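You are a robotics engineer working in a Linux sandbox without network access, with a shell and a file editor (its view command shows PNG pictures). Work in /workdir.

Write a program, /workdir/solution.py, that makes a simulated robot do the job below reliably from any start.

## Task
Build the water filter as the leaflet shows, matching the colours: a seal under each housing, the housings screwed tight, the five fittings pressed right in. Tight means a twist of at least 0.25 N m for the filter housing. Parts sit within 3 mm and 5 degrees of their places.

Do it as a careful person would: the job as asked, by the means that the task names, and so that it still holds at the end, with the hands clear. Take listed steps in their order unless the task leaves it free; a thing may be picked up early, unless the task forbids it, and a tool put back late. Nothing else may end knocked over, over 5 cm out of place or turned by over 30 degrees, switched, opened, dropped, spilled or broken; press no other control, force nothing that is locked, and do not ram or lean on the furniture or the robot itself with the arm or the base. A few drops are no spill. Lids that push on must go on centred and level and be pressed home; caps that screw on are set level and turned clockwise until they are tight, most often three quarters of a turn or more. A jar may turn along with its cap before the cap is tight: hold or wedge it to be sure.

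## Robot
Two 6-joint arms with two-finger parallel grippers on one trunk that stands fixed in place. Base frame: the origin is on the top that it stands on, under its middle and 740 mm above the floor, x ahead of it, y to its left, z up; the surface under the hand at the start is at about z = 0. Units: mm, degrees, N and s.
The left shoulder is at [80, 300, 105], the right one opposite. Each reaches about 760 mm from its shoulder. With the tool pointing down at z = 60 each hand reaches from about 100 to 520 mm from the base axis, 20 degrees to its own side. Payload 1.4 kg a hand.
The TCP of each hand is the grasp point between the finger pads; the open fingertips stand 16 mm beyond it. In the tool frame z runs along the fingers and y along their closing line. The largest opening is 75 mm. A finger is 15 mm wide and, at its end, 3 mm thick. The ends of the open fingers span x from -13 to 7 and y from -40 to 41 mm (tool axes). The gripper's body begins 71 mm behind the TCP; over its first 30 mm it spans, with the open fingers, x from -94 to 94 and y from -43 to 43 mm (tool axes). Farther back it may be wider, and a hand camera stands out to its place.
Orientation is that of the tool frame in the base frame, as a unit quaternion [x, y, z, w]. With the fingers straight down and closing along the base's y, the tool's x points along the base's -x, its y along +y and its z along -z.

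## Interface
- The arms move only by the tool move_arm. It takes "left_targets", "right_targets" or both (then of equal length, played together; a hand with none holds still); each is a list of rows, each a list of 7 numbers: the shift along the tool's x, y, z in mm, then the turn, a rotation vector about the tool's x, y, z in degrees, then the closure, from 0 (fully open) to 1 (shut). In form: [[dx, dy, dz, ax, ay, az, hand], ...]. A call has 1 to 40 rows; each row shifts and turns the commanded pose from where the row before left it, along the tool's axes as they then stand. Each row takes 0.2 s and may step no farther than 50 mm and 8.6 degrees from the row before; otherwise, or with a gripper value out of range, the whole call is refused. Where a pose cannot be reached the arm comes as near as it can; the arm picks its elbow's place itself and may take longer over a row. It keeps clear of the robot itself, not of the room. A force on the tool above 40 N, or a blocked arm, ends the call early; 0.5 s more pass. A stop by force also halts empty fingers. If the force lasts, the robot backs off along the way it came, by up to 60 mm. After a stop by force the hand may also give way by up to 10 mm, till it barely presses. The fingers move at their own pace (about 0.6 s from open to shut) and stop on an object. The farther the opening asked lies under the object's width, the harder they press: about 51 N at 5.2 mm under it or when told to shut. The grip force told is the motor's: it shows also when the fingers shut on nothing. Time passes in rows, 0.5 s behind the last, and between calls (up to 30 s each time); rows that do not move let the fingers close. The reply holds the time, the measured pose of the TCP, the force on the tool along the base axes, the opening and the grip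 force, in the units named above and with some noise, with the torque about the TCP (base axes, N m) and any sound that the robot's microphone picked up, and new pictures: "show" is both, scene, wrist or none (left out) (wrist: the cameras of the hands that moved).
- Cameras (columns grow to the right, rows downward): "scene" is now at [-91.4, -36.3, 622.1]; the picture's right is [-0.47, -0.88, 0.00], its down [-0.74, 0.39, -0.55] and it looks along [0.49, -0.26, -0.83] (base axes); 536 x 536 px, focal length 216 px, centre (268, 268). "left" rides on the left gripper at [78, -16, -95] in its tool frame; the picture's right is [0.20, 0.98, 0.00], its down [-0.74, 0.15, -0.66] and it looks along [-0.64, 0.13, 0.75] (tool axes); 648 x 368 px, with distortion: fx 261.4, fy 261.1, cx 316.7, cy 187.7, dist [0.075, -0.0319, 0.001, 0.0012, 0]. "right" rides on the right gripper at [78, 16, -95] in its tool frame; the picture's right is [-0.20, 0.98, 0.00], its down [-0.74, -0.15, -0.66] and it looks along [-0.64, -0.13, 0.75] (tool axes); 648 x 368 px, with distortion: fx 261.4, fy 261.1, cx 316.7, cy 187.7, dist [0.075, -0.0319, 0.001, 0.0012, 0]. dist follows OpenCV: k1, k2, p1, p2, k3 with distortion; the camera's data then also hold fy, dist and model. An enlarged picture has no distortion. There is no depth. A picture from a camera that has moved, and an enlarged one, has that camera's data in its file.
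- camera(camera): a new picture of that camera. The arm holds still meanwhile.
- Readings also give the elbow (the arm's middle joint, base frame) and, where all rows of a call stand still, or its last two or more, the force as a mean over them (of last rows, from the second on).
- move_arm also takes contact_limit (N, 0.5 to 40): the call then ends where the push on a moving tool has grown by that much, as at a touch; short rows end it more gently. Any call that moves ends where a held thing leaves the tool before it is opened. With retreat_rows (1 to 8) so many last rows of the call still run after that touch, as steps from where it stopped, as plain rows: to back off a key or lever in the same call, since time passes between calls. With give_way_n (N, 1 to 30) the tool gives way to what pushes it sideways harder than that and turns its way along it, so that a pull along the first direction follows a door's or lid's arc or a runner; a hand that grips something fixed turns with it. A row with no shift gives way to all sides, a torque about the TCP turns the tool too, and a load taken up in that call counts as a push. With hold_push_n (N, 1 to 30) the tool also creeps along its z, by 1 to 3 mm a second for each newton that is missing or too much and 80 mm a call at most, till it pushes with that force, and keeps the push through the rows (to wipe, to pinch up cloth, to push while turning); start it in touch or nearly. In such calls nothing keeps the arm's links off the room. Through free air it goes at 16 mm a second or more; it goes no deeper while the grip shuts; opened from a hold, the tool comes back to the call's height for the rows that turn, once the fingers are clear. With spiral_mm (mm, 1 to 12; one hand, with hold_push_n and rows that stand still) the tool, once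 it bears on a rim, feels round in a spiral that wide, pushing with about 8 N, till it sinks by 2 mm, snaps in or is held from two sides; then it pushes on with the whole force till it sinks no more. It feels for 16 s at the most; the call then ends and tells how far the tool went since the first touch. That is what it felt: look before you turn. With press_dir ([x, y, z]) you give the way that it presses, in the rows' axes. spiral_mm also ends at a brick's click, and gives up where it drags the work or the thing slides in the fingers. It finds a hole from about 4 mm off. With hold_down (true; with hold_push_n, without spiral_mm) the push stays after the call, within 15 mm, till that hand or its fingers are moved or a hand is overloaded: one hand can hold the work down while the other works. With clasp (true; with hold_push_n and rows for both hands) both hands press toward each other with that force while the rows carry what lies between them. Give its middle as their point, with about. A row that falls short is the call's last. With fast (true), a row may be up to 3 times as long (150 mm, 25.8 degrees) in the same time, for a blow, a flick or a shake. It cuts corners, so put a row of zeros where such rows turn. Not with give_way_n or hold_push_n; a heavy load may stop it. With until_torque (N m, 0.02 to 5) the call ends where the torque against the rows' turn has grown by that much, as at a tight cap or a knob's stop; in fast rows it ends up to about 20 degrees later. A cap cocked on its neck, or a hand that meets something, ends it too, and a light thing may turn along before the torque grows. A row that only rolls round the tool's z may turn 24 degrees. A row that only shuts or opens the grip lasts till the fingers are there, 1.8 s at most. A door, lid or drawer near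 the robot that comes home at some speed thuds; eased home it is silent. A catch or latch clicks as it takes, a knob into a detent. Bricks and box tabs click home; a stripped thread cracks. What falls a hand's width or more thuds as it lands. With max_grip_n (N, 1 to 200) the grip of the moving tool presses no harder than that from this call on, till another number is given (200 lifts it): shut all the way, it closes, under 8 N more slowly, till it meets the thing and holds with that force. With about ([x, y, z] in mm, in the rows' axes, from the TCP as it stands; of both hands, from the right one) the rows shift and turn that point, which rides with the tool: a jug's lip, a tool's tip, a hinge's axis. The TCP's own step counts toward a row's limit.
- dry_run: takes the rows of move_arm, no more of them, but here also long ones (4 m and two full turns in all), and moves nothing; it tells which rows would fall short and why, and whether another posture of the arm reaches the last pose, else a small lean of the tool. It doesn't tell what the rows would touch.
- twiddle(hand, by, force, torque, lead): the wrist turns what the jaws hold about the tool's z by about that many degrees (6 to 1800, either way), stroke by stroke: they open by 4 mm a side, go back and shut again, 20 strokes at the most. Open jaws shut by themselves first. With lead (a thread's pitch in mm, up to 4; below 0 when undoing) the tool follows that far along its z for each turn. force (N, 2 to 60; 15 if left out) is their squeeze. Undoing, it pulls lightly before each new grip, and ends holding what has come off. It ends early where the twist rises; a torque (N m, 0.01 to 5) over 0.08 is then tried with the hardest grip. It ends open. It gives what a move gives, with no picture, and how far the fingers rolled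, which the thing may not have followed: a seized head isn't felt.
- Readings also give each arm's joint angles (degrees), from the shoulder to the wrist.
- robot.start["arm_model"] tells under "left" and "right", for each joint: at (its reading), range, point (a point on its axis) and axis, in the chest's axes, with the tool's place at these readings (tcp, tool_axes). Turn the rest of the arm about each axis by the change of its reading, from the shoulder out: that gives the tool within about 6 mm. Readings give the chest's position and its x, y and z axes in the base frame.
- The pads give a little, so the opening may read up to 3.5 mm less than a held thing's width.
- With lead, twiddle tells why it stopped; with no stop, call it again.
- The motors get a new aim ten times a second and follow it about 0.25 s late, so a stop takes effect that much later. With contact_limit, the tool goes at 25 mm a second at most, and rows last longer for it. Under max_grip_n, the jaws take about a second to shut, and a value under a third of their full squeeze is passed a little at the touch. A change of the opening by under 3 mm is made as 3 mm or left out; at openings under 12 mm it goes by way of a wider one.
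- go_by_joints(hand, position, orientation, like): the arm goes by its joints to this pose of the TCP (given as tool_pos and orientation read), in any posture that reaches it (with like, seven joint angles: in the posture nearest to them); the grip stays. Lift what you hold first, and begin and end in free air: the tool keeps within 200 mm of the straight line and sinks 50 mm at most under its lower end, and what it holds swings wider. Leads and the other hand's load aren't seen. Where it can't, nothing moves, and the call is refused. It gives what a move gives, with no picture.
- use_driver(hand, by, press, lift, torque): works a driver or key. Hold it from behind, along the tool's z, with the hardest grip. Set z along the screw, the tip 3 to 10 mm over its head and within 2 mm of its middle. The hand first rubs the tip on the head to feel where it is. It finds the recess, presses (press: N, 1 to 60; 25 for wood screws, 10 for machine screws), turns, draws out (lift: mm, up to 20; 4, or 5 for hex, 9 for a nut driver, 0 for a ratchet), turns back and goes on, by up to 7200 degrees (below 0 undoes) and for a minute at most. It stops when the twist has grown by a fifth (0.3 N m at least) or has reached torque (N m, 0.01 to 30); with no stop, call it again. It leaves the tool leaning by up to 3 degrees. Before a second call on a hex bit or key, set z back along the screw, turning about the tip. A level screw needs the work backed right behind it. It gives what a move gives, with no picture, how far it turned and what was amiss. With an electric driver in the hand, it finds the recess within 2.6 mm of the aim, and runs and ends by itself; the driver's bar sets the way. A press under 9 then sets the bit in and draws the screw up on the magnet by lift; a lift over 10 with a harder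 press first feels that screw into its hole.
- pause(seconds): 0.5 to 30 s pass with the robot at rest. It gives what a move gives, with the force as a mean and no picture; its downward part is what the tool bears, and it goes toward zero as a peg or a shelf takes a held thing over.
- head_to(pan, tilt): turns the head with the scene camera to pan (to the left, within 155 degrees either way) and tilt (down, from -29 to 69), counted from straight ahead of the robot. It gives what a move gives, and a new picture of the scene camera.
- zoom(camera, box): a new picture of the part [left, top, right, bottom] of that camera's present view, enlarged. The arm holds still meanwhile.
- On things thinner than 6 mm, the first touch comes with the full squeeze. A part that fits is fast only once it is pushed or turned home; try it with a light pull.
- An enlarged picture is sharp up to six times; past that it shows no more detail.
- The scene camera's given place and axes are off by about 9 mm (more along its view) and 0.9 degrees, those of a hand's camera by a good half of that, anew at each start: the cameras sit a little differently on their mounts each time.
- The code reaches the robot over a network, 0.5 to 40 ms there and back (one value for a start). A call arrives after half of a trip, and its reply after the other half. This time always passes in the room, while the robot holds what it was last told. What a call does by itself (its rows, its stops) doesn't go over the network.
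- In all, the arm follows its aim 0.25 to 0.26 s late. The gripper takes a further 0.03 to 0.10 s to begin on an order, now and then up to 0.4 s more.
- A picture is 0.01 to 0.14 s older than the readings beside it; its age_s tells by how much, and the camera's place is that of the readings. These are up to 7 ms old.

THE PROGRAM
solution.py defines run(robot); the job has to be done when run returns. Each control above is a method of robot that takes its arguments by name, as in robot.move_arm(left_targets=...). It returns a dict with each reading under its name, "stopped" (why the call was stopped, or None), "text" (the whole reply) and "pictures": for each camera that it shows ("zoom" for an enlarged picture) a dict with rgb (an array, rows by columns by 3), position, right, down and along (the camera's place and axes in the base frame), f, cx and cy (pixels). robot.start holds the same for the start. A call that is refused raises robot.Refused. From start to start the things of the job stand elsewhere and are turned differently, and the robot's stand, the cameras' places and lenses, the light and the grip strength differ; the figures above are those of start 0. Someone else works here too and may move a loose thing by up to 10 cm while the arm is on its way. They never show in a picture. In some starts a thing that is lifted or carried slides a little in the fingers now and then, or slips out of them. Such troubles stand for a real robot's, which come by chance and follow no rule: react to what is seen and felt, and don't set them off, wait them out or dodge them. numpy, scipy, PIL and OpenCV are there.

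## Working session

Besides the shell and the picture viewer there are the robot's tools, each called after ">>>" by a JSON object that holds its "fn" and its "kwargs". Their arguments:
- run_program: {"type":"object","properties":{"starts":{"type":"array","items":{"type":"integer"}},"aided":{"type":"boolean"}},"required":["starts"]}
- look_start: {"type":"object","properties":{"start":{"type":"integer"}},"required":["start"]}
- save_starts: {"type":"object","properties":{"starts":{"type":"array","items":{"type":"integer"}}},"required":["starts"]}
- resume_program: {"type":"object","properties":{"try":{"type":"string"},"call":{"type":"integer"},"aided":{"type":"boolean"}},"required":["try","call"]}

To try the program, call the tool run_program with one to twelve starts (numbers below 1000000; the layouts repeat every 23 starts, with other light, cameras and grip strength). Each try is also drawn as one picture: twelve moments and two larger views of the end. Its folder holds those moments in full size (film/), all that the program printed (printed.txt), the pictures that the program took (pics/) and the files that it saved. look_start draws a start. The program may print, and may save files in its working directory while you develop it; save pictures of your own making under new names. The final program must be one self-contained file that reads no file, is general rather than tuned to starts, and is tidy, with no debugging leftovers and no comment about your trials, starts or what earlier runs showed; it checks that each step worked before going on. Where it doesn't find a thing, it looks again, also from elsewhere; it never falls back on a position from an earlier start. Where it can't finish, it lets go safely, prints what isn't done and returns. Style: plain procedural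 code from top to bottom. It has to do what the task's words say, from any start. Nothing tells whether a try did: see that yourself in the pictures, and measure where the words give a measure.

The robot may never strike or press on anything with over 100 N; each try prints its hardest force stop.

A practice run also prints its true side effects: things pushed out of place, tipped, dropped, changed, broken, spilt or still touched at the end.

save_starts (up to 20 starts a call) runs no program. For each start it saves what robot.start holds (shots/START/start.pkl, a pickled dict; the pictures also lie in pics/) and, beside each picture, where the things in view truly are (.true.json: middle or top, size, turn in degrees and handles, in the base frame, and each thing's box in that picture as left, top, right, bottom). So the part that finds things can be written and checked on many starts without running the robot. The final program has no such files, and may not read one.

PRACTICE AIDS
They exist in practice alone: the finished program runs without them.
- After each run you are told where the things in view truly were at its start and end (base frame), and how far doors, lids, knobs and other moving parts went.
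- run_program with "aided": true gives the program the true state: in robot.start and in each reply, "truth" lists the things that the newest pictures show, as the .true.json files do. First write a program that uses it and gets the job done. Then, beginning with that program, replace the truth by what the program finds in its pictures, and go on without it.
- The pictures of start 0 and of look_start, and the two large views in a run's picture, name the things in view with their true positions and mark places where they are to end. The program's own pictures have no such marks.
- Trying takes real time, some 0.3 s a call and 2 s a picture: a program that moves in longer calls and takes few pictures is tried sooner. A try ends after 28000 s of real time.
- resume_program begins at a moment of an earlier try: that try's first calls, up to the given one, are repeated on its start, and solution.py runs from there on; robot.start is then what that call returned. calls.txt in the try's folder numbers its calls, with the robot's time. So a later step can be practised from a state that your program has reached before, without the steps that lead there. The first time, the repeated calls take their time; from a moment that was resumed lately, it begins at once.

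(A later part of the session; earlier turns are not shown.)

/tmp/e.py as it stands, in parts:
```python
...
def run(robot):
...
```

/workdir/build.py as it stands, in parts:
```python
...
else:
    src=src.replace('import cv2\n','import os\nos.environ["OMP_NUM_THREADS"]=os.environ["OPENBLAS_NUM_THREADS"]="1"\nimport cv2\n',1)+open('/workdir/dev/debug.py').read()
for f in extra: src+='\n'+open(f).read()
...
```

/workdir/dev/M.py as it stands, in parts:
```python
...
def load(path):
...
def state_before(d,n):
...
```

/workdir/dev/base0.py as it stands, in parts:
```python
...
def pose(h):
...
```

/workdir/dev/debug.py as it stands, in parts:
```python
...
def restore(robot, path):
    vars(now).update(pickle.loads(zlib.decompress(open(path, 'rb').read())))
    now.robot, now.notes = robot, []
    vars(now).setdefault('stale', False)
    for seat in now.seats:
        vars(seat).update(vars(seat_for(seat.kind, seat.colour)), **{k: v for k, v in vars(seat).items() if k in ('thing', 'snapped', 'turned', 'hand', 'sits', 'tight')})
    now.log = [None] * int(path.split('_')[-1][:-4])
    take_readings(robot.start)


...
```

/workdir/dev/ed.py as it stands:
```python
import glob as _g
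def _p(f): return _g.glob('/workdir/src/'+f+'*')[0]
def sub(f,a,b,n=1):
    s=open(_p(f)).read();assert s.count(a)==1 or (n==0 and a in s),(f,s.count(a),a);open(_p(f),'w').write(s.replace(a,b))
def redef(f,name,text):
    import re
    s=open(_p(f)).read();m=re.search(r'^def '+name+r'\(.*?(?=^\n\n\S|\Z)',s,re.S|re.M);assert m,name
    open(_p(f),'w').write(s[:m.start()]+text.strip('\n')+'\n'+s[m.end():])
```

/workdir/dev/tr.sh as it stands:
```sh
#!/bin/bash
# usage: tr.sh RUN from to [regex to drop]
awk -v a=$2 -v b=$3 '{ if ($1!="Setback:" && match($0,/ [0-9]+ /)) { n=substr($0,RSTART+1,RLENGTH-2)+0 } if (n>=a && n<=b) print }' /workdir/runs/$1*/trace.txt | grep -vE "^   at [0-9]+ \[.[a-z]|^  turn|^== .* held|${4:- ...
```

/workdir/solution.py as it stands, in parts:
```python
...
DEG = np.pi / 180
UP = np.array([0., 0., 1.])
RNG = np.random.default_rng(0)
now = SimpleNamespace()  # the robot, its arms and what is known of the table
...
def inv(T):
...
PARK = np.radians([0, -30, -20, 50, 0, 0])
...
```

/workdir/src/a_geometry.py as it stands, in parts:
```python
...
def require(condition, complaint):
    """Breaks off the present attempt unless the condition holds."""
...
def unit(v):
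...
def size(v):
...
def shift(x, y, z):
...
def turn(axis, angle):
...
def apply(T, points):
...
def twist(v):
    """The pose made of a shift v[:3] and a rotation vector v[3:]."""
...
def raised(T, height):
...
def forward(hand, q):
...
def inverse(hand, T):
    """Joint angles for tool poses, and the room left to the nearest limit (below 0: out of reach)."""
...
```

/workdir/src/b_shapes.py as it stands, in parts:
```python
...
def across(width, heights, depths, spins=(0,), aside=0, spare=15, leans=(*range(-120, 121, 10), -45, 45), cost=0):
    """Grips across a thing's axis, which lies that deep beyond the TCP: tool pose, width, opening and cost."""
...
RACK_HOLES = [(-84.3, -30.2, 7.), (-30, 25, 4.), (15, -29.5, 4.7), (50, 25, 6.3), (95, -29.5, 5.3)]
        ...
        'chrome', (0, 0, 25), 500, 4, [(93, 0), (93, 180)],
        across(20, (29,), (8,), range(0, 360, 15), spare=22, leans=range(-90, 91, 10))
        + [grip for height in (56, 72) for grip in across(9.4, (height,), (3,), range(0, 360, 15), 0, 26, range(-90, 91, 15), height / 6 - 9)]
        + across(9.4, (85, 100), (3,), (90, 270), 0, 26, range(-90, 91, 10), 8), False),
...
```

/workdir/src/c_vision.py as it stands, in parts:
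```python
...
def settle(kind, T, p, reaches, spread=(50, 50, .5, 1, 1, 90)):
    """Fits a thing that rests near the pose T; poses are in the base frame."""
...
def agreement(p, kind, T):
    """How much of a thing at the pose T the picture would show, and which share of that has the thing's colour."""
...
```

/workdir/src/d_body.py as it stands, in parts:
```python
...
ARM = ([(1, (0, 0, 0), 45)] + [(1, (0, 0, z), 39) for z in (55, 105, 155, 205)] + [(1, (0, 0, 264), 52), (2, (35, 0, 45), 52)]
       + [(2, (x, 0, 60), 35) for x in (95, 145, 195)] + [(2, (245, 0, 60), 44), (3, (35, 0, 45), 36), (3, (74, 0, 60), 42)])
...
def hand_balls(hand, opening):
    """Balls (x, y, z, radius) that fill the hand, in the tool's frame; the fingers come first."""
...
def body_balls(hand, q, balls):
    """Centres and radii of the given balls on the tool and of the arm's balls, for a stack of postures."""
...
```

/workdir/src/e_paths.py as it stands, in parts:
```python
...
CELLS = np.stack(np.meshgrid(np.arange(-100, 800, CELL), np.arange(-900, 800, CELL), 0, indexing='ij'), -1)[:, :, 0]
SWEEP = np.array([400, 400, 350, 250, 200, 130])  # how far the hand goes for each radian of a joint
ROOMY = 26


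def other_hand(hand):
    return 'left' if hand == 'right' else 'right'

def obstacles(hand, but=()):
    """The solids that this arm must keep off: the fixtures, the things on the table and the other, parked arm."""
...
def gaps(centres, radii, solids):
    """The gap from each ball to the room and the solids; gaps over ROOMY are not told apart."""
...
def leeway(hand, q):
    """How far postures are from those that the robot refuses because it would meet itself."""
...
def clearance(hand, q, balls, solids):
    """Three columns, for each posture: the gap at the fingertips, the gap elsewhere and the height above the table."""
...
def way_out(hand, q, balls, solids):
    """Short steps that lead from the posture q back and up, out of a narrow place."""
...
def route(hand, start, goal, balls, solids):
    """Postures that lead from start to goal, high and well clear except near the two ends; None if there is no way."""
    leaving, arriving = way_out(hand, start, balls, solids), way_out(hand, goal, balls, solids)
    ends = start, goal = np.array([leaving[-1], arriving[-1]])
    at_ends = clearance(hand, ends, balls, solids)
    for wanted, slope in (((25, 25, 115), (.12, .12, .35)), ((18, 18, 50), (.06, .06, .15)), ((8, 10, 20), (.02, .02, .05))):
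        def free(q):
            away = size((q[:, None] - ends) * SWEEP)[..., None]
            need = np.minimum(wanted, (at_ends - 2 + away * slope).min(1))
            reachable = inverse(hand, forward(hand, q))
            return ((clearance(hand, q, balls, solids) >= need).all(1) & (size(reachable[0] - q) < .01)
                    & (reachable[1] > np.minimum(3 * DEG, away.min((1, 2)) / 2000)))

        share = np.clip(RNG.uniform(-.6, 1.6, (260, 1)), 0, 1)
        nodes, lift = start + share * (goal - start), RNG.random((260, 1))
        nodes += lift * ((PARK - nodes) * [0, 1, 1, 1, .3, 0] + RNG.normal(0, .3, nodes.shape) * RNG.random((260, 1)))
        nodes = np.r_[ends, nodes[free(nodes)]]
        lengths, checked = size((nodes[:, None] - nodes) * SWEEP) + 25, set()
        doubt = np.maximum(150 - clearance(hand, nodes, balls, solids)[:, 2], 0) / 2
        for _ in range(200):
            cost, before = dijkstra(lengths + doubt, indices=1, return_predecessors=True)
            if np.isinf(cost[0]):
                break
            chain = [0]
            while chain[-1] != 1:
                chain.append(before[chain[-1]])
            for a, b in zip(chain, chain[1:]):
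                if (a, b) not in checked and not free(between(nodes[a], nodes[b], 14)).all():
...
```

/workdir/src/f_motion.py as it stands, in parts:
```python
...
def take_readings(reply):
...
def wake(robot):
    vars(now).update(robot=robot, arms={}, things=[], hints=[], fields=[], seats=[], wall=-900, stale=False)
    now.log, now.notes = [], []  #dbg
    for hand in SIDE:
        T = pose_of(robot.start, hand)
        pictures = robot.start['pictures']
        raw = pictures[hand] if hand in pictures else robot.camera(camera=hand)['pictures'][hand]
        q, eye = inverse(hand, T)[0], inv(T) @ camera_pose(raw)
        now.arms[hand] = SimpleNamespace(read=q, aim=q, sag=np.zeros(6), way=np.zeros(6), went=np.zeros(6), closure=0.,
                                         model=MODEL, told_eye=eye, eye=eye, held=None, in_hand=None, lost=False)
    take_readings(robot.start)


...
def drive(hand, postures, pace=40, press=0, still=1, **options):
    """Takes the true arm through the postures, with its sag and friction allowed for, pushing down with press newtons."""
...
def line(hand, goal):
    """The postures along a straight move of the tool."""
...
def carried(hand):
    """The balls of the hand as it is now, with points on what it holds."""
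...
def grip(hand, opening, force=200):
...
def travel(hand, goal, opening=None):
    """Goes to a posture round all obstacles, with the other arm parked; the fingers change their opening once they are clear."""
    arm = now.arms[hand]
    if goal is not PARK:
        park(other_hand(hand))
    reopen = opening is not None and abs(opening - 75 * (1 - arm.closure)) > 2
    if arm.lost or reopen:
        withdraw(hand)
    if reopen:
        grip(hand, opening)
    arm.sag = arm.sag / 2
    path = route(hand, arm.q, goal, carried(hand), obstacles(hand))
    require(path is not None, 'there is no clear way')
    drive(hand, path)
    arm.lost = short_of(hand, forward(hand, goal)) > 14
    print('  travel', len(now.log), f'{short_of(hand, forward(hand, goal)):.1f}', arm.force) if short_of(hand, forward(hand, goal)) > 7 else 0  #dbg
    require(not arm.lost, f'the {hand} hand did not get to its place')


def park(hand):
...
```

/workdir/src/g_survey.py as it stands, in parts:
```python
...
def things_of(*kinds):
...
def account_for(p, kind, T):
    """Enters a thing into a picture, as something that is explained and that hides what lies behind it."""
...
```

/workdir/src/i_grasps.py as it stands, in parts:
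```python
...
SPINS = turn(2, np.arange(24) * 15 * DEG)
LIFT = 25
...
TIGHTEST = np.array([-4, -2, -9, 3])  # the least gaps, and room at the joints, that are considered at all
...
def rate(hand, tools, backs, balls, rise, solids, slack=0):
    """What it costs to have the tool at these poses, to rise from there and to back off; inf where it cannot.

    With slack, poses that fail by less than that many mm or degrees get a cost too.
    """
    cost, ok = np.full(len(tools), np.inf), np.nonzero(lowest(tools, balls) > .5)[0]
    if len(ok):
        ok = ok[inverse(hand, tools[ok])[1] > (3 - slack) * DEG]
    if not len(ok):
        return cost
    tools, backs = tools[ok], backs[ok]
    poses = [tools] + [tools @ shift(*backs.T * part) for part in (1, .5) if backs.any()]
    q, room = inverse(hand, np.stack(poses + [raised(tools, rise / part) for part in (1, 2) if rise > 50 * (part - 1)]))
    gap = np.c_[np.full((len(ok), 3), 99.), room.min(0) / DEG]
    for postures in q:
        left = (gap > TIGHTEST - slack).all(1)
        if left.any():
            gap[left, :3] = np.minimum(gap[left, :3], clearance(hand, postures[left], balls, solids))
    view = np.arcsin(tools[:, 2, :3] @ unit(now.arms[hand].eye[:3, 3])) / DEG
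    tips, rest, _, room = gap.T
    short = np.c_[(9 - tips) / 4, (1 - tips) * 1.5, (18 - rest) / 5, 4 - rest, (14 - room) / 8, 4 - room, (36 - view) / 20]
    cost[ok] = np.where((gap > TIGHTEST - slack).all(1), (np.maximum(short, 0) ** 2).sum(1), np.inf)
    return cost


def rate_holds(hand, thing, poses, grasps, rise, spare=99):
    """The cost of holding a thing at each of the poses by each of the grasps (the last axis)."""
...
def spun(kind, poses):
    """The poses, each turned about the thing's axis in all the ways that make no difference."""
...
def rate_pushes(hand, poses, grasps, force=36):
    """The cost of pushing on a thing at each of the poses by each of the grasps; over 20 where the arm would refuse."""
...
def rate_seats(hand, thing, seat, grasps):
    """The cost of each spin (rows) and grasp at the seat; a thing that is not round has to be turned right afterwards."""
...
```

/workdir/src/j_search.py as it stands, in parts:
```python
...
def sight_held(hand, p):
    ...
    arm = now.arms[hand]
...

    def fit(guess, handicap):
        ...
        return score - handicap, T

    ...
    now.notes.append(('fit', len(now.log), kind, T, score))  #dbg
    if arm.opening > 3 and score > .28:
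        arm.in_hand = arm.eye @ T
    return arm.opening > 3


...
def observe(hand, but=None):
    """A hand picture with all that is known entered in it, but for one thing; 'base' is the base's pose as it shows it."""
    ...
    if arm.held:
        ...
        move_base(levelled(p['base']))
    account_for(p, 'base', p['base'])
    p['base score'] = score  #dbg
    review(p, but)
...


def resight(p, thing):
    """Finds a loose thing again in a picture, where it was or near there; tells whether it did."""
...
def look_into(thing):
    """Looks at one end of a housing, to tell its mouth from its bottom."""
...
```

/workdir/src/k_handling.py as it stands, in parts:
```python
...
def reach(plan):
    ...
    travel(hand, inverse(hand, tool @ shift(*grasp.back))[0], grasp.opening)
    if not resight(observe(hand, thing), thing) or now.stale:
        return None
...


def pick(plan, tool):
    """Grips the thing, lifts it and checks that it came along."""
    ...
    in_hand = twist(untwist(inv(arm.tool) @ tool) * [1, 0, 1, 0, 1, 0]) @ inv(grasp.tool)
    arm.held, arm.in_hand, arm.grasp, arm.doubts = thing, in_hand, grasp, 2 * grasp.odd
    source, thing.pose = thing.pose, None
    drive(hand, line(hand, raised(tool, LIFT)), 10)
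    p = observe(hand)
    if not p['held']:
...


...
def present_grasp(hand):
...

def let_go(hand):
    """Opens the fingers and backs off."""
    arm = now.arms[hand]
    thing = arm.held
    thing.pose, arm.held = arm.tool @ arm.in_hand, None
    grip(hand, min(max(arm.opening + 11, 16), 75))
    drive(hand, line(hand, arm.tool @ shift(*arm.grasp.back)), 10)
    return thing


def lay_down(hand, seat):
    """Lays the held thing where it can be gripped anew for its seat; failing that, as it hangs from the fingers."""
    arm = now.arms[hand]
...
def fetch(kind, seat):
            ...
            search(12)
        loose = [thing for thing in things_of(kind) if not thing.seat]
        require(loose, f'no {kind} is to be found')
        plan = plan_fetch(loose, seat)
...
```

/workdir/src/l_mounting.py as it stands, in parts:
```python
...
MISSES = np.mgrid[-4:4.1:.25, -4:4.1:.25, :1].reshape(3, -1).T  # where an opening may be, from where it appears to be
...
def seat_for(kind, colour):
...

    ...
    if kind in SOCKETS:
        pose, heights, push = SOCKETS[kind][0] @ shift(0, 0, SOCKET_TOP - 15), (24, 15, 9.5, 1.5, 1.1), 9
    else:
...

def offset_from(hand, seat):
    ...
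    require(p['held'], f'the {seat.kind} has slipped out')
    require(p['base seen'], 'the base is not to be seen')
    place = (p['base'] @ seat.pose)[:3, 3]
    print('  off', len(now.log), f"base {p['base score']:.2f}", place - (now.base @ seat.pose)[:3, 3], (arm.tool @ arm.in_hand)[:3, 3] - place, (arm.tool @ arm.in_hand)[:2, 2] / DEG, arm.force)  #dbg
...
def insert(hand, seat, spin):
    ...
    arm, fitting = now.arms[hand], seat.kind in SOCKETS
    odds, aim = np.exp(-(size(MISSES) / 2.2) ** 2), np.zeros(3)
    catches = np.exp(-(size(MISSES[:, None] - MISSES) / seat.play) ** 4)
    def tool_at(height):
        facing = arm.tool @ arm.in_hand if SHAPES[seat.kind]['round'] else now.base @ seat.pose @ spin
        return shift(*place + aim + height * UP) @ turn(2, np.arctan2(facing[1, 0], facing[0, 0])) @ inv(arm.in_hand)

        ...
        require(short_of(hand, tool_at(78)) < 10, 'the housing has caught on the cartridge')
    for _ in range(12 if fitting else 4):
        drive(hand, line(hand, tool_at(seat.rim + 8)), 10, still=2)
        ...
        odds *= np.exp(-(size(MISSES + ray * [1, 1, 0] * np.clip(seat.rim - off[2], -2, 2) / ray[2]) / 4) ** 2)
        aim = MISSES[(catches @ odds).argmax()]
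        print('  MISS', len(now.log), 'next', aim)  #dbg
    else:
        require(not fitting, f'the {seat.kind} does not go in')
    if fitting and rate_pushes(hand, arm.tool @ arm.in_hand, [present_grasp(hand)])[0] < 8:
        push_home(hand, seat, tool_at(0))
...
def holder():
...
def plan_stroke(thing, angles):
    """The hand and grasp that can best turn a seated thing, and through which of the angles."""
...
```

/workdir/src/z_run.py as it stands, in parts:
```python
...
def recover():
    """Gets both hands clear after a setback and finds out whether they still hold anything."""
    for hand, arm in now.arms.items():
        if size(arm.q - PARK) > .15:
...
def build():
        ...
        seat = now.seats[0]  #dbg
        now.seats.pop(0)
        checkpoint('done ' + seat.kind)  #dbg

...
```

```bash
cd /workdir && cat > /tmp/ed2.py <<'E'
exec(open('/workdir/dev/ed.py').read())
sub('j','''    if arm.opening > 3 and score > .28:
        arm.in_hand = arm.eye @ T
    return arm.opening > 3
''','''    if arm.opening > 3 and score > .28:
        arm.in_hand = arm.eye @ T
    return arm.opening > (3 if score > .28 else max(3, .7 * arm.width))
''')
sub('k','''def pick(''','''def draw_out(hand):
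    """Draws the spout out of the rack, leaning it to the rack's middle so that it does not jam; tells whether the rack stayed."""
    arm, rack = now.arms[hand], things_of('rack')[0]
    start, (foot, axis) = arm.tool, (arm.tool @ arm.in_hand)[:3, [3, 2]].T
    for lean in (4.5, 8, 2, 11):
        tilt = np.cross(axis, UP + lean * DEG * unit((rack.pose[:3, 3] - foot) * [1, 1, 0]))
        tool = shift(*foot) @ twist([0, 0, 0, *tilt]) @ shift(*-foot) @ start
        drive(hand, line(hand, raised(tool, 3)), 4)
        drive(hand, line(hand, raised(tool, LIFT)), 6)
        p = observe(hand, rack)
        _, T = max((settle('rack', raised(rack.pose, height), p, [12, 8, 5, 3, 2, 1], (15, 15, play, play / 2, play / 2, 8))
                    for height, play in ((0, 1), (0, 10), (18, 10))), key=lambda fit: fit[0])
        print('  drawn', len(now.log), lean, f'{_:.2f}', apply(T, (*RACK_HOLES[0][:2], 0)))  #dbg
        if apply(T, (*RACK_HOLES[0][:2], 0))[2] < 10:
            return True
        drive(hand, line(hand, start), 6)
    return False


def pick(''')
sub('k','''    arm.held, arm.in_hand, arm.grasp, arm.doubts = thing, in_hand, grasp, 2 * grasp.odd
    source, thing.pose = thing.pose, None
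    drive(hand, line(hand, raised(tool, LIFT)), 10)
''','''    arm.held, arm.in_hand, arm.grasp, arm.width = thing, in_hand, grasp, arm.opening
    arm.doubts, source, thing.pose = 2 * grasp.odd - 2 * (thing.kind == 'spout'), thing.pose, None
    if thing.kind != 'spout' or source[2, 2] < .9 or not things_of('rack'):
        drive(hand, line(hand, raised(tool, LIFT)), 10)
    elif not draw_out(hand):
        let_go(hand)
        require(False, 'the spout is stuck in the rack')
''')
redef('k','let_go','''
def let_go(hand):
    """Opens the fingers as far as there is room, and backs off."""
    arm = now.arms[hand]
    thing, tool, solids = arm.held, arm.tool, obstacles(hand)
    thing.pose, arm.held = tool @ arm.in_hand, None
    openings = np.minimum(max(arm.opening, 5) + np.array([11, 16, 21]), 75)
    roomy = [opening for opening in openings if clearance(hand, arm.q[None], hand_balls(hand, opening), solids).min() > 5]
    grip(hand, max(roomy, default=openings[0]))
    drive(hand, line(hand, tool @ shift(*arm.grasp.back)), 10)
    return thing
''')
sub('k','''        loose = [thing for thing in things_of(kind) if not thing.seat]
''','''        for thing in things_of(kind):
            if thing.doubtful:
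                look_into(thing)
        loose = [thing for thing in things_of(kind) if not thing.seat]
''')
sub('k',"if not resight(observe(hand, thing), thing) or now.stale:","if not resight(observe(hand, thing), thing) or now.stale or thing.doubtful:")
# insertion
sub('l',"(24, 15, 9.5, 1.5, 1.1), 9","(24, 15, 11, 1.5, 1.1), 9")
sub('l','''    require(p['base seen'], 'the base is not to be seen')
''','''    require(p['base seen'] or p['base shown'] < .2, 'the base is not to be seen')
''')
sub('j','''    account_for(p, 'base', p['base'])
''','''    p['base shown'] = agreement(p, 'base', now.base)[0]
    account_for(p, 'base', p['base'])
''')
sub('l',"odds, aim = np.exp(-(size(MISSES) / 2.2) ** 2), np.zeros(3)","odds, aim, drift = np.exp(-(size(MISSES) / 2.2) ** 2), np.zeros(3), np.zeros(3)")
sub('l',"return shift(*place + aim + height * UP)","return shift(*place + aim - drift + height * UP)")
sub('l',"for _ in range(12 if fitting else 4):","for _ in range(12 if fitting else 4 if seat.kind == 'seal' else 7):")
sub('l','''        aim = MISSES[(catches @ odds).argmax()]
''','''        aim, drift = MISSES[(catches @ odds).argmax()], np.clip(drift + .5 * (off - aim) * [1, 1, 0], -4, 4)
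''')
sub('l',"'next', aim)","'next', aim, drift)")
sub('l',"require(not fitting, f'the {seat.kind} does not go in')","require(seat.kind == 'seal', f'the {seat.kind} does not go in')")
sub('l','''    if fitting and rate_pushes(''','''    aim, drift = np.zeros((2, 3)) if fitting else (aim, drift)
    if fitting and rate_pushes(''')
sub('b',"across(20, (29,), (8,), range(0, 360, 15), spare=22, leans=range(-90, 91, 10))","across(20, (29,), (8,), range(0, 360, 15), spare=22, leans=range(-90, 91, 10))\n        + across(20, (27,), (11, 13), (0, 180), spare=22, leans=range(-80, 81, 10), cost=1)")
sub('l',"now.log" ,"now.log",0)
E
python /tmp/ed2.py; cat > /tmp/t.py <<'E'
exec(open('/workdir/dev/M.py').read())
def at(run,n):
    d=glob.glob('/workdir/runs/'+run+'*')[0];print(state_before(d,n))
    log,notes=pickle.load(open(d+'/log.pkl','rb'))
    for l in log[n-12:n]:
        if l: take_readings(l[2])
    for t in now.things: vars(t).setdefault('doubtful',False)
at('043_start32',396)
h=holder();arm=now.arms[h];balls=carried(h);sol=obstacles(h)
print(h,arm.q/DEG,clearance(h,arm.q[None],balls,sol),inverse(h,arm.tool)[1]/DEG)
w=way_out(h,arm.q,balls,sol);print(len(w),clearance(h,np.array(w),balls,sol))
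place=shift(115.3,80.1,0)
g=present_grasp(h);c=rate_holds(h,arm.held,spun('housing',raised(place,2)),[g],LIFT,9)[:,0];print(c)
q=inverse(h,raised(place@SPINS[c.argmin()],LIFT)@inv(arm.in_hand))[0];print(q/DEG)
w=way_out(h,q,balls,sol);print(len(w),clearance(h,np.array(w),balls,sol),w[-1]/DEG,leeway(h,np.array(w)))
for k in range(3):
    t=time.time();r=route(h,arm.q,q,balls,sol);print(r if r is None else len(r),time.time()-t, route(h,arm.q,PARK,balls,sol) is None,route(h,PARK,q,balls,sol) is None)
E
python /tmp/t.py; dev/tr.sh 043_start23 795 803 | head;  dev/tr.sh 043_start23 1007 1020 | head -12; grep -A1 "no clear way" runs/043*/trace.txt | grep " at " | cut -c6-140
```

```text
/workdir/runs/043_start32/state_390.pkl
left [-81.26  48.5  -52.36  80.8   59.06 103.48] [[ 22.19  26.   135.57]] 7.201823023180841
2 [[ 22.19  26.   135.57]
 [ 26.    26.   143.13]]
[inf inf inf inf inf inf inf inf inf inf inf inf inf inf inf inf inf inf inf inf inf inf inf inf]
[-49.91  36.07   6.14 103.57 -31.48 -22.2 ]
1 [[ 26.   -11.07  24.  ]] [-49.91  36.07   6.14 103.57 -31.48 -22.2 ] [68.67]
None 6.722956895828247 False True
None 6.907561540603638 False True
None 6.783971786499023 False True
 at 797 [-0.1 1.3 -0.1] [-1.1 -0.2 1.8]
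 grip 798 31.8 33 [-0.3 1.2 0.5] [-1.6 -1.1 3.3]
 held 800 0.88 [-0. -0.1 1. ] 1.2 31.8
SEAT 800 elbow 16.3 345
Setback: there is no clear way
 held 801 0.88 [ 0. -0. 0.1] 0.3 31.8
SEAT 801 elbow 15.9 345
Setback: there is no clear way
 held 802 0.87 [-0. 0.1 0.1] 0.2 31.8
 LAY 802 21.8 [ 516.3 -120.7 8.9] [-0.8 0.6 0. ]
 measured 1007 0.77 base 0.56 [ 0.1 0. -0. 0.5 -0. 0.4]
== 1007 done elbow cpu 231 t 2095
 measured 1008 0.00 base 0.59 [ 0. 0. 0. -0. 0. -40.8]
 measured 1010 0.56 base 0.76 [-0.2 -0.3 -1. -0.8 0.3 -3.8]
STROKE 1010 3.0 right [ 0.8 0. -0.6] [-22.2 -0. 26.6] [0. 3.8]
Setback: there is no clear way
 measured 1012 0.57 base 0.76 [-0.1 -0.2 -1. -0.6 0.2 -3.2]
STROKE 1012 3.0 right [ 0.8 0. -0.6] [-22.2 -0. 26.6] [0. 3.2]
Setback: there is no clear way
 measured 1013 0.55 base 0.77 [-0. -0.3 -0.9 -0.7 0.1 -3. ]
STROKE 1013 3.0 right [ 0.8 0. -0.6] [-22.2 -0. 26.6] [0. 3.]
Setback: there is no clear way
043_start23/trace.txt-   at 800 ['complete', 'mount', 'bring', 'travel']
043_start23/trace.txt-   at 801 ['complete', 'mount', 'bring', 'travel']
043_start23/trace.txt-   at 1011 ['complete', 'align', 'close_in', 'travel']
043_start23/trace.txt-   at 1012 ['complete', 'align', 'close_in', 'travel']
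043_start23/trace.txt-   at 1013 ['complete', 'align', 'close_in', 'travel']
043_start32/trace.txt-   at 396 ['complete', 'mount', 'bring', 'lay_down', 'travel']
043_start32/trace.txt-   at 489 ['complete', 'mount', 'bring', 'lay_down', 'travel']
043_start32/trace.txt-   at 498 ['complete', 'mount', 'bring', 'fetch', 'reach', 'travel', 'park', 'travel']
```

```bash
cd /workdir && cat > /tmp/ed3.py <<'E'
exec(open('/workdir/dev/ed.py').read())
sub('i','''    cost[ok] = np.where((gap > TIGHTEST - slack).all(1), (np.maximum(short, 0) ** 2).sum(1), np.inf)
''','''    cost[ok] = np.where((gap > TIGHTEST - slack).all(1), (np.maximum(short, 0) ** 2).sum(1), np.inf)
    for T in (T for who, T in now.failures if who == hand):
        askew = 3 - (tools[:, :3, :3] * T[:3, :3]).sum((1, 2))
        cost[ok] += 3 * np.exp(-(size(tools[:, :3, 3] - T[:3, 3]) / 150) ** 2 - askew / (20 * DEG) ** 2)
''')
sub('f',"seats=[], wall=-900, stale=False)","seats=[], failures=[], wall=-900, stale=False)")
sub('f','''        park(other_hand(hand))
''','''        park(other_hand(hand))
        now.goal = hand, forward(hand, goal)
''')
sub('z','''    """Gets both hands clear after a setback and finds out whether they still hold anything."""
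''','''    """Notes the approach that failed, gets both hands clear and finds out whether they still hold anything."""
    now.failures.append(now.goal)
''')
sub('z','''        now.seats.pop(0)
''','''        now.seats, now.failures = now.seats[1:], []
''')
E
python /tmp/ed3.py; cat >> dev/M.py <<'E'
def at(run,n):
    d=glob.glob('/workdir/runs/'+run+'*')[0];f=state_before(d,n)
    log,notes=pickle.load(open(d+'/log.pkl','rb'))
    for l in log[max(0,n-40):n]:
        if l: take_readings(l[2])
    for t in now.things: vars(t).setdefault('doubtful',False)
    for a in now.arms.values(): vars(a).setdefault('width',a.opening)
    vars(now).setdefault('failures',[]);now.log=[None]*n
    return f
E
python - <<'E'
s=open('/workdir/dev/debug.py').read()
s=s.replace("    vars(now).setdefault('stale', False)\n","    vars(now).setdefault('stale', False), vars(now).setdefault('failures', []), vars(now).setdefault('goal', ('right', np.eye(4)))\n    [vars(t).setdefault('doubtful', t.kind == 'housing' and not t.seat and t.pose is not None) for t in now.things], [vars(a).setdefault('width', a.opening) for a in now.arms.values()]\n")
open('/workdir/dev/debug.py','w').write(s)
E
cat > /tmp/t.py <<'E'
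exec(open('/workdir/dev/M.py').read())
def diag(h,goal,balls):
    arm=now.arms[h];sol=obstacles(h)
    for name,q in (('start',arm.q),('goal',goal)):
        w=way_out(h,q,balls,sol);print(name,q/DEG,len(w),clearance(h,np.array(w),balls,sol)[[0,-1]].ravel(),leeway(h,np.array(w))[[0,-1]],inverse(h,forward(h,w[-1]))[1]/DEG,forward(h,w[-1])[:3,3])
    print([route(h,a,b,balls,sol) is not None for a,b in ((arm.q,goal),(arm.q,PARK),(PARK,goal))])
print(at('043_start23',800));h=holder();arm=now.arms[h];seat=now.seats[0]
cost = rate_seats(h, arm.held, seat, [present_grasp(h)])[:, 0];print(h,cost.min(),cost.argmin())
diag(h,inverse(h, raised(now.base @ seat.pose @ SPINS[23], seat.rise + 4) @ inv(arm.in_hand))[0],carried(h))
print(at('043_start23',1010));thing=things_of('spout')[0]
h,g,angles=plan_stroke(thing,np.linspace(0,3.8*DEG,2));tools=thing.pose@turn(2,angles)@g.tool
path=way_out(h,inverse(h,tools[0])[0],hand_balls(h,g.opening),obstacles(h))
diag(h,path[-1],hand_balls(h,g.opening))
E
python /tmp/t.py; dev/tr.sh 043_start32 457 499 'travel|held' | tail -22
```

```text
/workdir/runs/043_start23/state_800.pkl
right 18.348157627276002 23
start [ 47.72  30.21   5.7   51.25 -29.28 -95.6 ] 1 [26.   26.   20.19 26.   26.   20.19] [168. 168.] 22.40196509104745 [417.9  -84.1   40.88]
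goal [-18.12 -23.46  49.52  71.36  59.56 -97.3 ] 2 [12.   26.   58.8  26.   26.   78.44] [36.73 42.31] 10.317564308550882 [ 230.81 -230.78  118.48]
[False, True, True]
/workdir/runs/043_start23/state_1007.pkl
STROKE 1010 3.4 right [ 0.77  0.   -0.64] [-22.22   0.    26.64] [0.  3.8]
start [-16.41 -34.16  35.55  70.76 -23.57  85.76] 1 [ 25.47  26.   121.42  25.47  26.   121.42] [67.89 67.89] 17.237797700199863 [ 234.66 -378.83  144.23]
goal [-100.08    6.96   43.96   69.9    53.61   46.47] 2 [26.   24.72 46.42 26.   25.64 54.16] [26.09 27.09] 12.96967148301494 [ 169.43 -476.66  113.37]
[True, True, False]
SEAT 477 housing 0.4 270
Setback: the base is not to be seen
Setback: the housing has to be brought in anew
SEAT 483 housing 1.6 270
Setback: the base is not to be seen
Setback: the housing has to be brought in anew
 LAY 489 6.7 [113.1 96.7 0. ] [0. 0. 1.]
Setback: there is no clear way
 LAY 491 6.6 [129. 69.4 0. ] [0. 0. 1.]
 seen 497 housing 0.87 0.98 [126.3 73.1 54.6] [-2.7 3.7 1.6] [ 0. -0. 1.]
PLAN 498 housing 1.1 right [126.3 73.1 54.6] [-0.3 0. -0.9] [23.9 0. 65.8] [ 0 0 -68]
Setback: there is no clear way
Setback: giving up on the housing
Not done: the housing at the black seat
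Not done: the housing at the orange seat
Not done: the bung at the red seat
Not done: the gauge at the black seat
Not done: the elbow at the blue seat
Not done: the spout at the grey seat
Not done: the knob at the green seat
Not done: the elbow at the blue seat
Not done: the spout at the grey seat
```

```bash
cd /workdir && cat > /tmp/ed4.py <<'E'
exec(open('/workdir/dev/ed.py').read())
sub('e','''    for wanted, slope in (((25, 25, 115), (.12, .12, .35)), ((18, 18, 50), (.06, .06, .15)), ((8, 10, 20), (.02, .02, .05))):
''','''    for wanted, slope, stride, scatter in WAYS:
''')
sub('e','''ROOMY = 26
''','''ROOMY = 26
# Ever less choosy ways: the clearance, how fast it is gained from the ends, the length of a leg and how far the legs stray.
WAYS = [((25, 25, 115), (.12, .12, .35), 2000, .3), ((20, 20, 80), (.08, .08, .25), 300, .4), ((18, 18, 50), (.06, .06, .15), 200, .5),
        ((8, 10, 20), (.02, .02, .05), 100, .6), ((8, 10, 20), (.02, .02, .05), 50, 1), ((3, 4, 10), (0, 0, .01), 50, .6)]
''')
sub('e','''        share = np.clip(RNG.uniform(-.6, 1.6, (260, 1)), 0, 1)
        nodes, lift = start + share * (goal - start), RNG.random((260, 1))
        nodes += lift * ((PARK - nodes) * [0, 1, 1, 1, .3, 0] + RNG.normal(0, .3, nodes.shape) * RNG.random((260, 1)))
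        nodes = np.r_[ends, nodes[free(nodes)]]
        lengths, checked = size((nodes[:, None] - nodes) * SWEEP) + 25, set()
''','''        share, lift, stray = RNG.random((3, int(900 * scatter), 1))
        nodes = start + np.clip(2.2 * share - .6, 0, 1) * (goal - start)
        nodes += lift * ((PARK - nodes) * [0, 1, 1, 1, .6, 0] + RNG.normal(0, scatter, nodes.shape) * stray)
        nodes = np.r_[ends, nodes[free(nodes)][:300]]
        lengths, checked = size((nodes[:, None] - nodes) * SWEEP), set()
        lengths += lengths ** 2 / stride + 25
''')
sub('e',"for _ in range(200):","for _ in range(100):")
E
python /tmp/ed4.py; cat > /tmp/t.py <<'E'
exec(open('/workdir/dev/M.py').read())
cases=[]
def diag(h,a,goal,balls):
    sol=obstacles(h);out=[]
    for k in range(4):
        t=time.time();r=route(h,a,goal,balls,sol);out.append(('-' if r is None else f'{len(r)}/{size(np.diff(np.r_[[a],r],axis=0)*SWEEP).sum():.0f}')+f' {time.time()-t:.1f}s')
    print(out)
print(at('043_start23',800));h=holder();arm=now.arms[h];seat=now.seats[0]
diag(h,arm.q,inverse(h, raised(now.base @ seat.pose @ SPINS[23], seat.rise + 4) @ inv(arm.in_hand))[0],carried(h))
print(at('043_start23',1010));h='right';b=hand_balls(h,35);g=np.radians([-100.08,6.96,43.96,69.9,53.61,46.47])
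diag(h,now.arms[h].q,g,b);diag(h,PARK,g,b)
at('043_start32',497);h='left';arm=now.arms[h];t=arm.held;t.pose=shift(126.3,73.1,1);arm.held=None;print(arm.q/DEG,clearance(h,arm.q[None],carried(h),obstacles(h)))
diag(h,arm.q,PARK,carried(h))
E
python /tmp/t.py
```

```text
/workdir/runs/043_start23/state_800.pkl
['10/1000 3.1s', '8/924 3.0s', '11/1068 2.9s', '8/962 2.2s']
/workdir/runs/043_start23/state_1007.pkl
['9/878 1.7s', '8/1108 1.1s', '12/889 2.5s', '7/1052 2.3s']
['8/1220 1.4s', '14/1125 2.8s', '14/1222 2.8s', '12/1088 1.6s']
[-130.57  -17.88   55.25   64.09   53.85   80.53] [[14.4  21.1  72.21]]
['12/1263 1.5s', '9/1161 0.6s', '11/1247 0.5s', '16/1226 1.5s']
```

```bash
cd /workdir && sed -i 's/(.12, .12, .35), 2000, .3)/(.12, .12, .35), 9000, .3)/' src/e_paths.py; dev/tr.sh 043_start28 747 762 | head -14; dev/tr.sh 043_start29 719 962 'travel|held|search' | cut -c1-125| head -48; python dev/pick.py 043_start28:751,757 043_start29:723,867
```

```text
 measured 747 0.48 base 0.51 [ 0.3 0.5 3.5 -0.5 -0. -51.6]
== 747 done housing cpu 213 t 1645
PLAN 748 bung 17.4 right [ 123.6 -186.3 10.1] relay odd [0.3 1. 0. ] [ -0.2 -15.7 13.5] [ 0 0 -40]
 travel 750 8.5 [1.3 2.9 1.6]
 seen 751 bung 1.05 0.99 [ 124. -184.9 10. ] [ 0.4 1.4 -0.1] [-0.6 0.8 -0. ]
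 at 753 [ 8.5 -5.9 3.1] [ 0.4 -0.6 0.9]
Something is in the way to the bung
 grip 753 47.8 33.17539950631121 [ 8.5 -5.9 3.1] [ 0.4 -0.6 0.9]
Setback: the fingers missed the bung
PLAN 756 bung 17.4 left [ 124. -184.9 10. ] relay odd [ 0.3 1. -0.1] [ -5.8 -15.5 13.4] [ 0 0 -40]
 travel 757 10.7 [ 0.2 0.6 -1.9]
 seen 760 bung 0.43 0.98 [ 120.8 -183.7 16. ] [-3.2 1.2 6. ] [ 0. -0. -1.]
Setback: the bung cannot be reached
Setback: the bung cannot be reached
 measured 719 0.52 base 0.48 [ -0.5 -0.1 5.2 -0.4 -0.1 -18.8]
== 719 done housing cpu 140 t 1480
PLAN 720 bung 15.3 right [ 585. -365.6 10. ] relay odd [ 0.9 -0.2 -0.2] [-28.5 4.6 20.3] [ 0 0 -40]
 seen 723 bung 0.39 0.50 [ 581.2 -366.8 9.9] [-3.8 -1.2 -0.1] [-0.2 1. 0. ]
 found bung 0.90 [ 585.2 -365.6 10. ] [-0.2 1. -0. ]
PLAN 732 bung 15.7 right [ 585.2 -365.6 10. ] relay odd [ 0.9 -0.2 -0.4] [-11.3 2.6 21.6] [ 0 0 -40]
 seen 734 bung -0.04 0.08 [ 584.1 -372.8 10. ] [-1.1 -7.2 0.1] [-0.2 1. -0. ]
 found bung 0.92 [ 585.2 -365.6 10. ] [-0.2 1. 0. ]
PLAN 743 bung 16.0 right [ 585.2 -365.6 10. ] relay odd [ 0.9 -0.2 -0.5] [-11.1 1.8 23.3] [ 0 0 -40]
 seen 745 bung 0.25 0.23 [ 582.3 -367.4 10. ] [-2.9 -1.9 0. ] [-0.3 1. 0. ]
 found bung 0.90 [ 585.2 -365.6 10. ] [-0.2 1. 0. ]
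PLAN 754 bung 16.2 right [ 585.2 -365.6 10. ] relay odd [ 0.9 -0.2 -0.3] [-27. 5.1 20.7] [ 0 0 -40]
 seen 756 bung 0.33 0.44 [ 580.9 -366.6 9.9] [-4.3 -1. -0.1] [-0.2 1. 0. ]
 found bung 0.93 [ 585.2 -365.6 10. ] [-0.2 1. -0. ]
PLAN 765 bung 16.9 right [ 585.2 -365.6 10. ] relay odd [ 0.9 -0.2 -0.4] [-12.8 2.8 21.2] [ 0 0 -40]
 seen 767 bung 0.12 0.09 [ 581.7 -367.1 10. ] [-3.5 -1.5 0. ] [-0.3 1. -0. ]
 found bung 0.92 [ 585.2 -365.6 10. ] [-0.2 1. 0. ]
PLAN 776 bung 16.5 right [ 585.2 -365.6 10. ] relay odd [ 0.9 -0.2 -0.4] [-11.7 2.8 21.1] [ 0 0 -40]
 seen 779 bung -0.09 0.00 [ 585.5 -369.3 10. ] [ 0.3 -3.6 -0. ] [-0.1 1. -0. ]
Setback: the bung does not keep still
 found bung 0.91 [ 585.3 -365.6 10. ] [-0.2 1. 0. ]
PLAN 789 bung 16.8 right [ 585.3 -365.6 10. ] relay odd [ 0.9 -0.2 -0.5] [-11.7 3. 21.8] [ 0 0 -40]
 seen 791 bung 0.21 0.19 [ 581.4 -366.3 9.9] [-3.9 -0.8 -0.1] [-0.3 1. 0. ]
 found bung 0.92 [ 585.2 -365.6 10. ] [-0.2 1. -0. ]
PLAN 800 bung 16.9 right [ 585.2 -365.6 10. ] relay odd [ 0.9 -0.1 -0.4] [-15.6 1.9 20.9] [ 0 0 -40]
 seen 803 bung 0.18 0.16 [ 580.6 -366.3 10. ] [-4.5 -0.7 0. ] [-0.3 1. 0. ]
 found bung 0.91 [ 585.2 -365.5 10. ] [-0.2 1. -0. ]
PLAN 812 bung 16.5 right [ 585.2 -365.5 10. ] relay odd [ 0.9 -0.2 -0.3] [-23.6 5. 20.7] [ 0 0 -40]
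 seen 814 bung 0.20 0.16 [ 581.3 -365.4 9.9] [-3.9 0.1 -0. ] [-0.3 1. 0. ]
 found bung 0.93 [ 585.1 -365.6 10. ] [-0.2 1. -0. ]
PLAN 823 bung 16.8 right [ 585.1 -365.6 10. ] relay odd [ 1. -0.2 -0.2] [-29.7 6.3 18.6] [ 0 0 -40]
 seen 826 bung 0.31 0.33 [ 581.5 -367.2 9.9] [-3.6 -1.6 -0. ] [-0.2 1. 0. ]
 found bung 0.93 [ 585.1 -365.6 10. ] [-0.2 1. 0. ]
PLAN 835 bung 16.0 right [ 585.1 -365.6 10. ] relay odd [ 0.9 -0.3 -0.2] [-28.7 6. 19.8] [ 0 0 -40]
 seen 838 bung 0.21 0.17 [ 581.4 -365.9 9.9] [-3.7 -0.3 -0. ] [-0.3 1. 0. ]
 found bung 0.93 [ 585.3 -365.7 10. ] [-0.2 1. 0. ]
PLAN 847 bung 16.6 right [ 585.3 -365.7 10. ] relay odd [ 0.9 -0.1 -0.4] [-12.6 3. 20.3] [ 0 0 -40]
 seen 850 bung -0.05 0.03 [ 585.4 -374.9 10. ] [ 0.2 -9.3 0. ] [-0. 1. -0.]
Setback: the bung does not keep still
 found bung 0.90 [ 585.1 -365.5 10. ] [-0.2 1. 0. ]
PLAN 860 bung 17.2 right [ 585.1 -365.5 10. ] relay [ 0.9 0. -0.3] [-20.7 0. 20. ] [ 0 0 -28]
 seen 863 bung 0.45 0.52 [ 580.6 -366.6 9.8] [-4.5 -1.1 -0.2] [-0.2 1. 0. ]
 at 867 [ -3.8 8.6 -10.6] [3.9 1.8 5.1]
Something is in the way to the bung
 grip 867 35.7 20.5 [ -3.8 8.6 -10.6] [3.9 1.8 5.1]
Setback: the fingers missed the bung
PLAN 871 bung 17.6 right [ 580.6 -366.6 9.8] relay odd [ 0.9 -0.1 -0.5] [-15.5 1.3 25.3] [ 0 0 -40]
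 seen 874 bung 0.72 0.97 [ 578.8 -366.1 9.6] [-1.8 0.5 -0.2] [-0.2 0.9 0.3]
```

View /tmp/a.png

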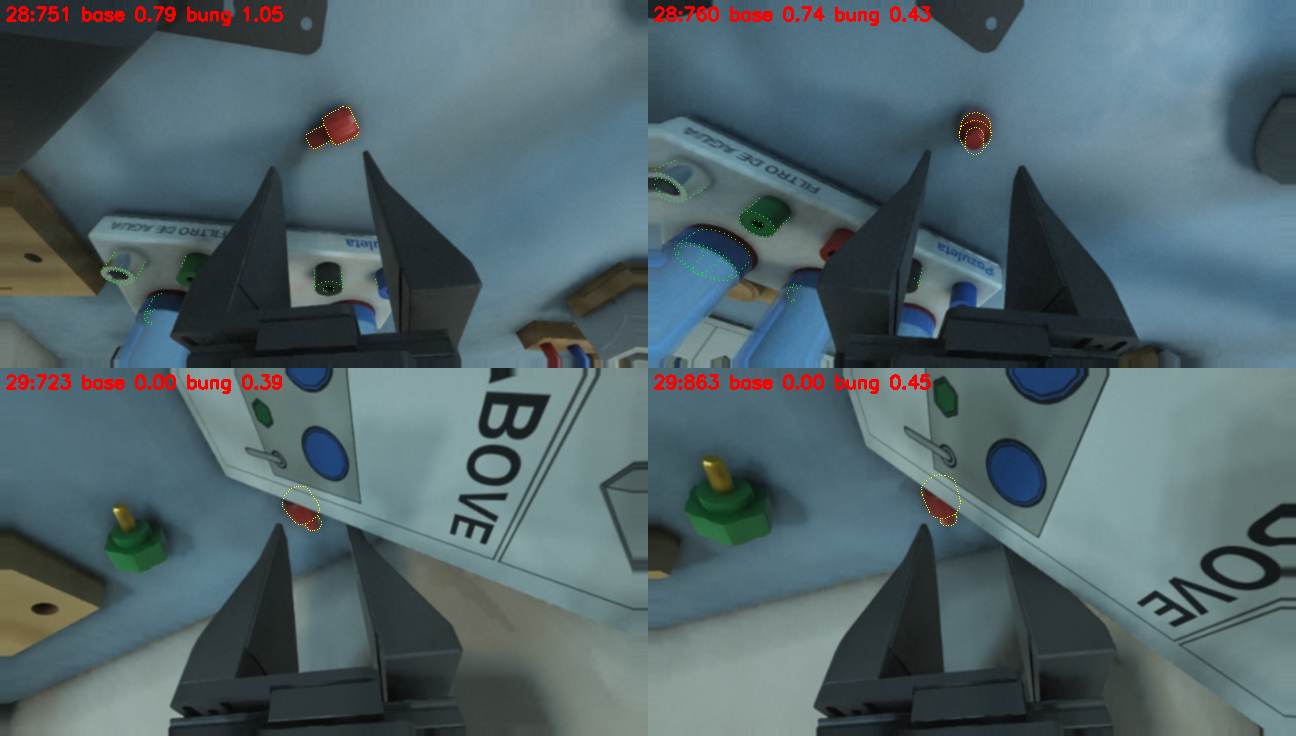

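```bash
cd /workdir && cat > /tmp/t.py <<'E'
exec(open('/workdir/dev/M.py').read())
def lag(run,n0,ns,h):
    d=glob.glob('/workdir/runs/'+run+'*')[0];f=state_before(d,n0);n0=int(f.split('_')[-1][:-4]);log,notes=pickle.load(open(d+'/log.pkl','rb'))
    arm=now.arms[h];cmd=forward(h,arm.aim)
    for i in range(n0,max(ns)):
        n,a,r=log[i]
        if n=='go_by_joints' and a['hand']==h: cmd=shift(*a['position']);cmd[:3,:3]=Rotation.from_quat(a['orientation']).as_matrix()
        for row in a.get(h+'_targets',[]): cmd=cmd@twist(np.array(row[:6])*[1,1,1,DEG,DEG,DEG])
        if i+1 in ns:
            take_readings(r);aim=inverse(h,cmd)[0]
            c,rr=body_balls(h,arm.q,hand_balls(h,arm.opening));g=gaps(c,rr,obstacles(h));k=np.argsort(g[:-len(ARM)])[:1];ka=g[-len(ARM)+2:].argmin()
            print(run[-2:],i+1,'read',(arm.read/DEG).round(0),'lag',((aim-arm.read)/DEG).round(1),'off',(arm.model[:6]/DEG).round(0),'lee %.0f'%leeway(h,arm.q),'hand gap',g[k],c[k].round(0),'arm',ka+2,g[-len(ARM)+2:].min().round(0),'wall %.0f'%now.wall,arm.force)
lag('043_start28',747,[750,752,753],'right');lag('043_start28',747,[757,759],'left');lag('043_start30',599,[611,614,615],'right');lag('043_start29',719,[722],'right')
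d='/workdir/runs/043_start29';at('043_start29',867);h='right';arm=now.arms[h]
c,rr=body_balls(h,arm.q,hand_balls(h,arm.opening));g=gaps(c,rr,obstacles(h,things_of('bung')));k=np.argsort(g)[:8];print(arm.read/DEG,np.c_[c[k],rr[k],g[k]].round(0).tolist(),now.wall)
f=now.fields[0][2];i=int((700+100)/4);print('leaflet y',CELLS[i,f[i]==0,1][[0,-1]],'x',CELLS[(f==0).any(1),0,0][0])
im=cv2.imread(sorted(glob.glob(d+'/pics/*_scene.png'))[-1]);print(im.shape)
E
python /tmp/t.py; ls runs/043_start29/film | head -20
```

```text
28 750 read [ 46. -21.  47.  63.   1.  26.] lag [ 2.4  1.8 -1.3 -0.4  0.2  2.6] off [-1. -0. -0.  3.  3. -2.] lee 36 hand gap [26.] [[ 127. -166.   48.]] arm 2 26.0 wall -548 [1.3 2.9 1.6]
28 752 read [ 48. -24.  50.  60.  -1.  27.] lag [ 2.2  2.1 -1.1 -1.1  0.2  3.4] off [-1. -0. -0.  3.  3. -2.] lee 32 hand gap [17.06] [[ 115. -170.   39.]] arm 2 26.0 wall -548 [0.8 0.7 1.4]
28 753 read [ 49. -22.  56.  52.   0.  28.] lag [ 2.   2.3 -1.4 -1.  -0.9  3.4] off [-1. -0. -0.  3.  3. -2.] lee 24 hand gap [1.69] [[ 121. -163.   12.]] arm 2 26.0 wall -548 [ 0.4 -0.6  0.9]
28 757 read [  1. -30. -21.  48.  -2.   3.] lag [ 0.   0.1 -0.5  0.4 -0.  -0. ] off [-1. -1.  1.  2.  2. -3.] lee 147 hand gap [26.] [[308. 337. 525.]] arm 2 26.0 wall -548 [ 0.3  0.5 -0.1]
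28 759 read [-75.  43. -30.  68.  -7. -93.] lag [-0.2  0.8 -0.7  0.8 -0.7 -0.3] off [-1. -1.  1.  2.  2. -3.] lee 33 hand gap [26.] [[ 120. -155.   45.]] arm 2 26.0 wall -548 [ 0.2 -0.1  0.4]
30 611 read [ 85.  45. -28.  60. -28. -93.] lag [ 0.8 -1.4  4.9 -2.5 -1.   0.5] off [ 0. -0. -0.  0. -1.  2.] lee 15 hand gap [12.65] [[235. 232.  77.]] arm 12 22.0 wall -444 [1.  0.1 0.4]
30 614 read [ 84.  49. -34.  63. -29. -93.] lag [-0.1 -2.1  5.5 -3.4  0.6 -0.6] off [ 0. -0. -0.  0. -1.  2.] lee 22 hand gap [7.82] [[236. 234.  74.]] arm 12 18.0 wall -444 [ 0.1 -3.8  0.2]
30 615 read [ 81.  51. -28.  54. -29. -96.] lag [-0.1 -0.9  3.8 -1.9  0.5 -0.6] off [ 0. -0. -0.  0. -1.  2.] lee 22 hand gap [-3.6] [[242. 240.  68.]] arm 12 17.0 wall -444 [-0.6  0.7  1.7]
29 722 read [ -7.  38. -22.  53.  -7.  83.] lag [-0.  -0.   2.6 -1.5 -0.2  0.8] off [-0.  1. -2.  2. -1.  0.] lee 171 hand gap [15.52] [[ 580. -415.  137.]] arm 2 26.0 wall -444 [0.2 0.3 0.9]
[ -5.22  52.64 -42.05  64.72 -16.37  73.4 ] [[80.0, -302.0, 105.0, 45.0, -10.0], [603.0, -334.0, 106.0, 13.0, 4.0], [554.0, -421.0, 105.0, 14.0, 9.0], [606.0, -343.0, 88.0, 14.0, 10.0], [550.0, -419.0, 125.0, 13.0, 12.0], [606.0, -345.0, 78.0, 12.0, 12.0], [581.0, -413.0, 129.0, 13.0, 18.0], [605.0, -346.0, 66.0, 9.0, 19.0]] -444.0
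leaflet y [-320.  536.] x 548.0
(536, 536, 3)
00_0s.png
01_245s.png
02_562s.png
03_1130s.png
04_1534s.png
05_1619s.png
06_1660s.png
07_1727s.png
08_1826s.png
09_1907s.png
10_1946s.png
11_2000s.png
```

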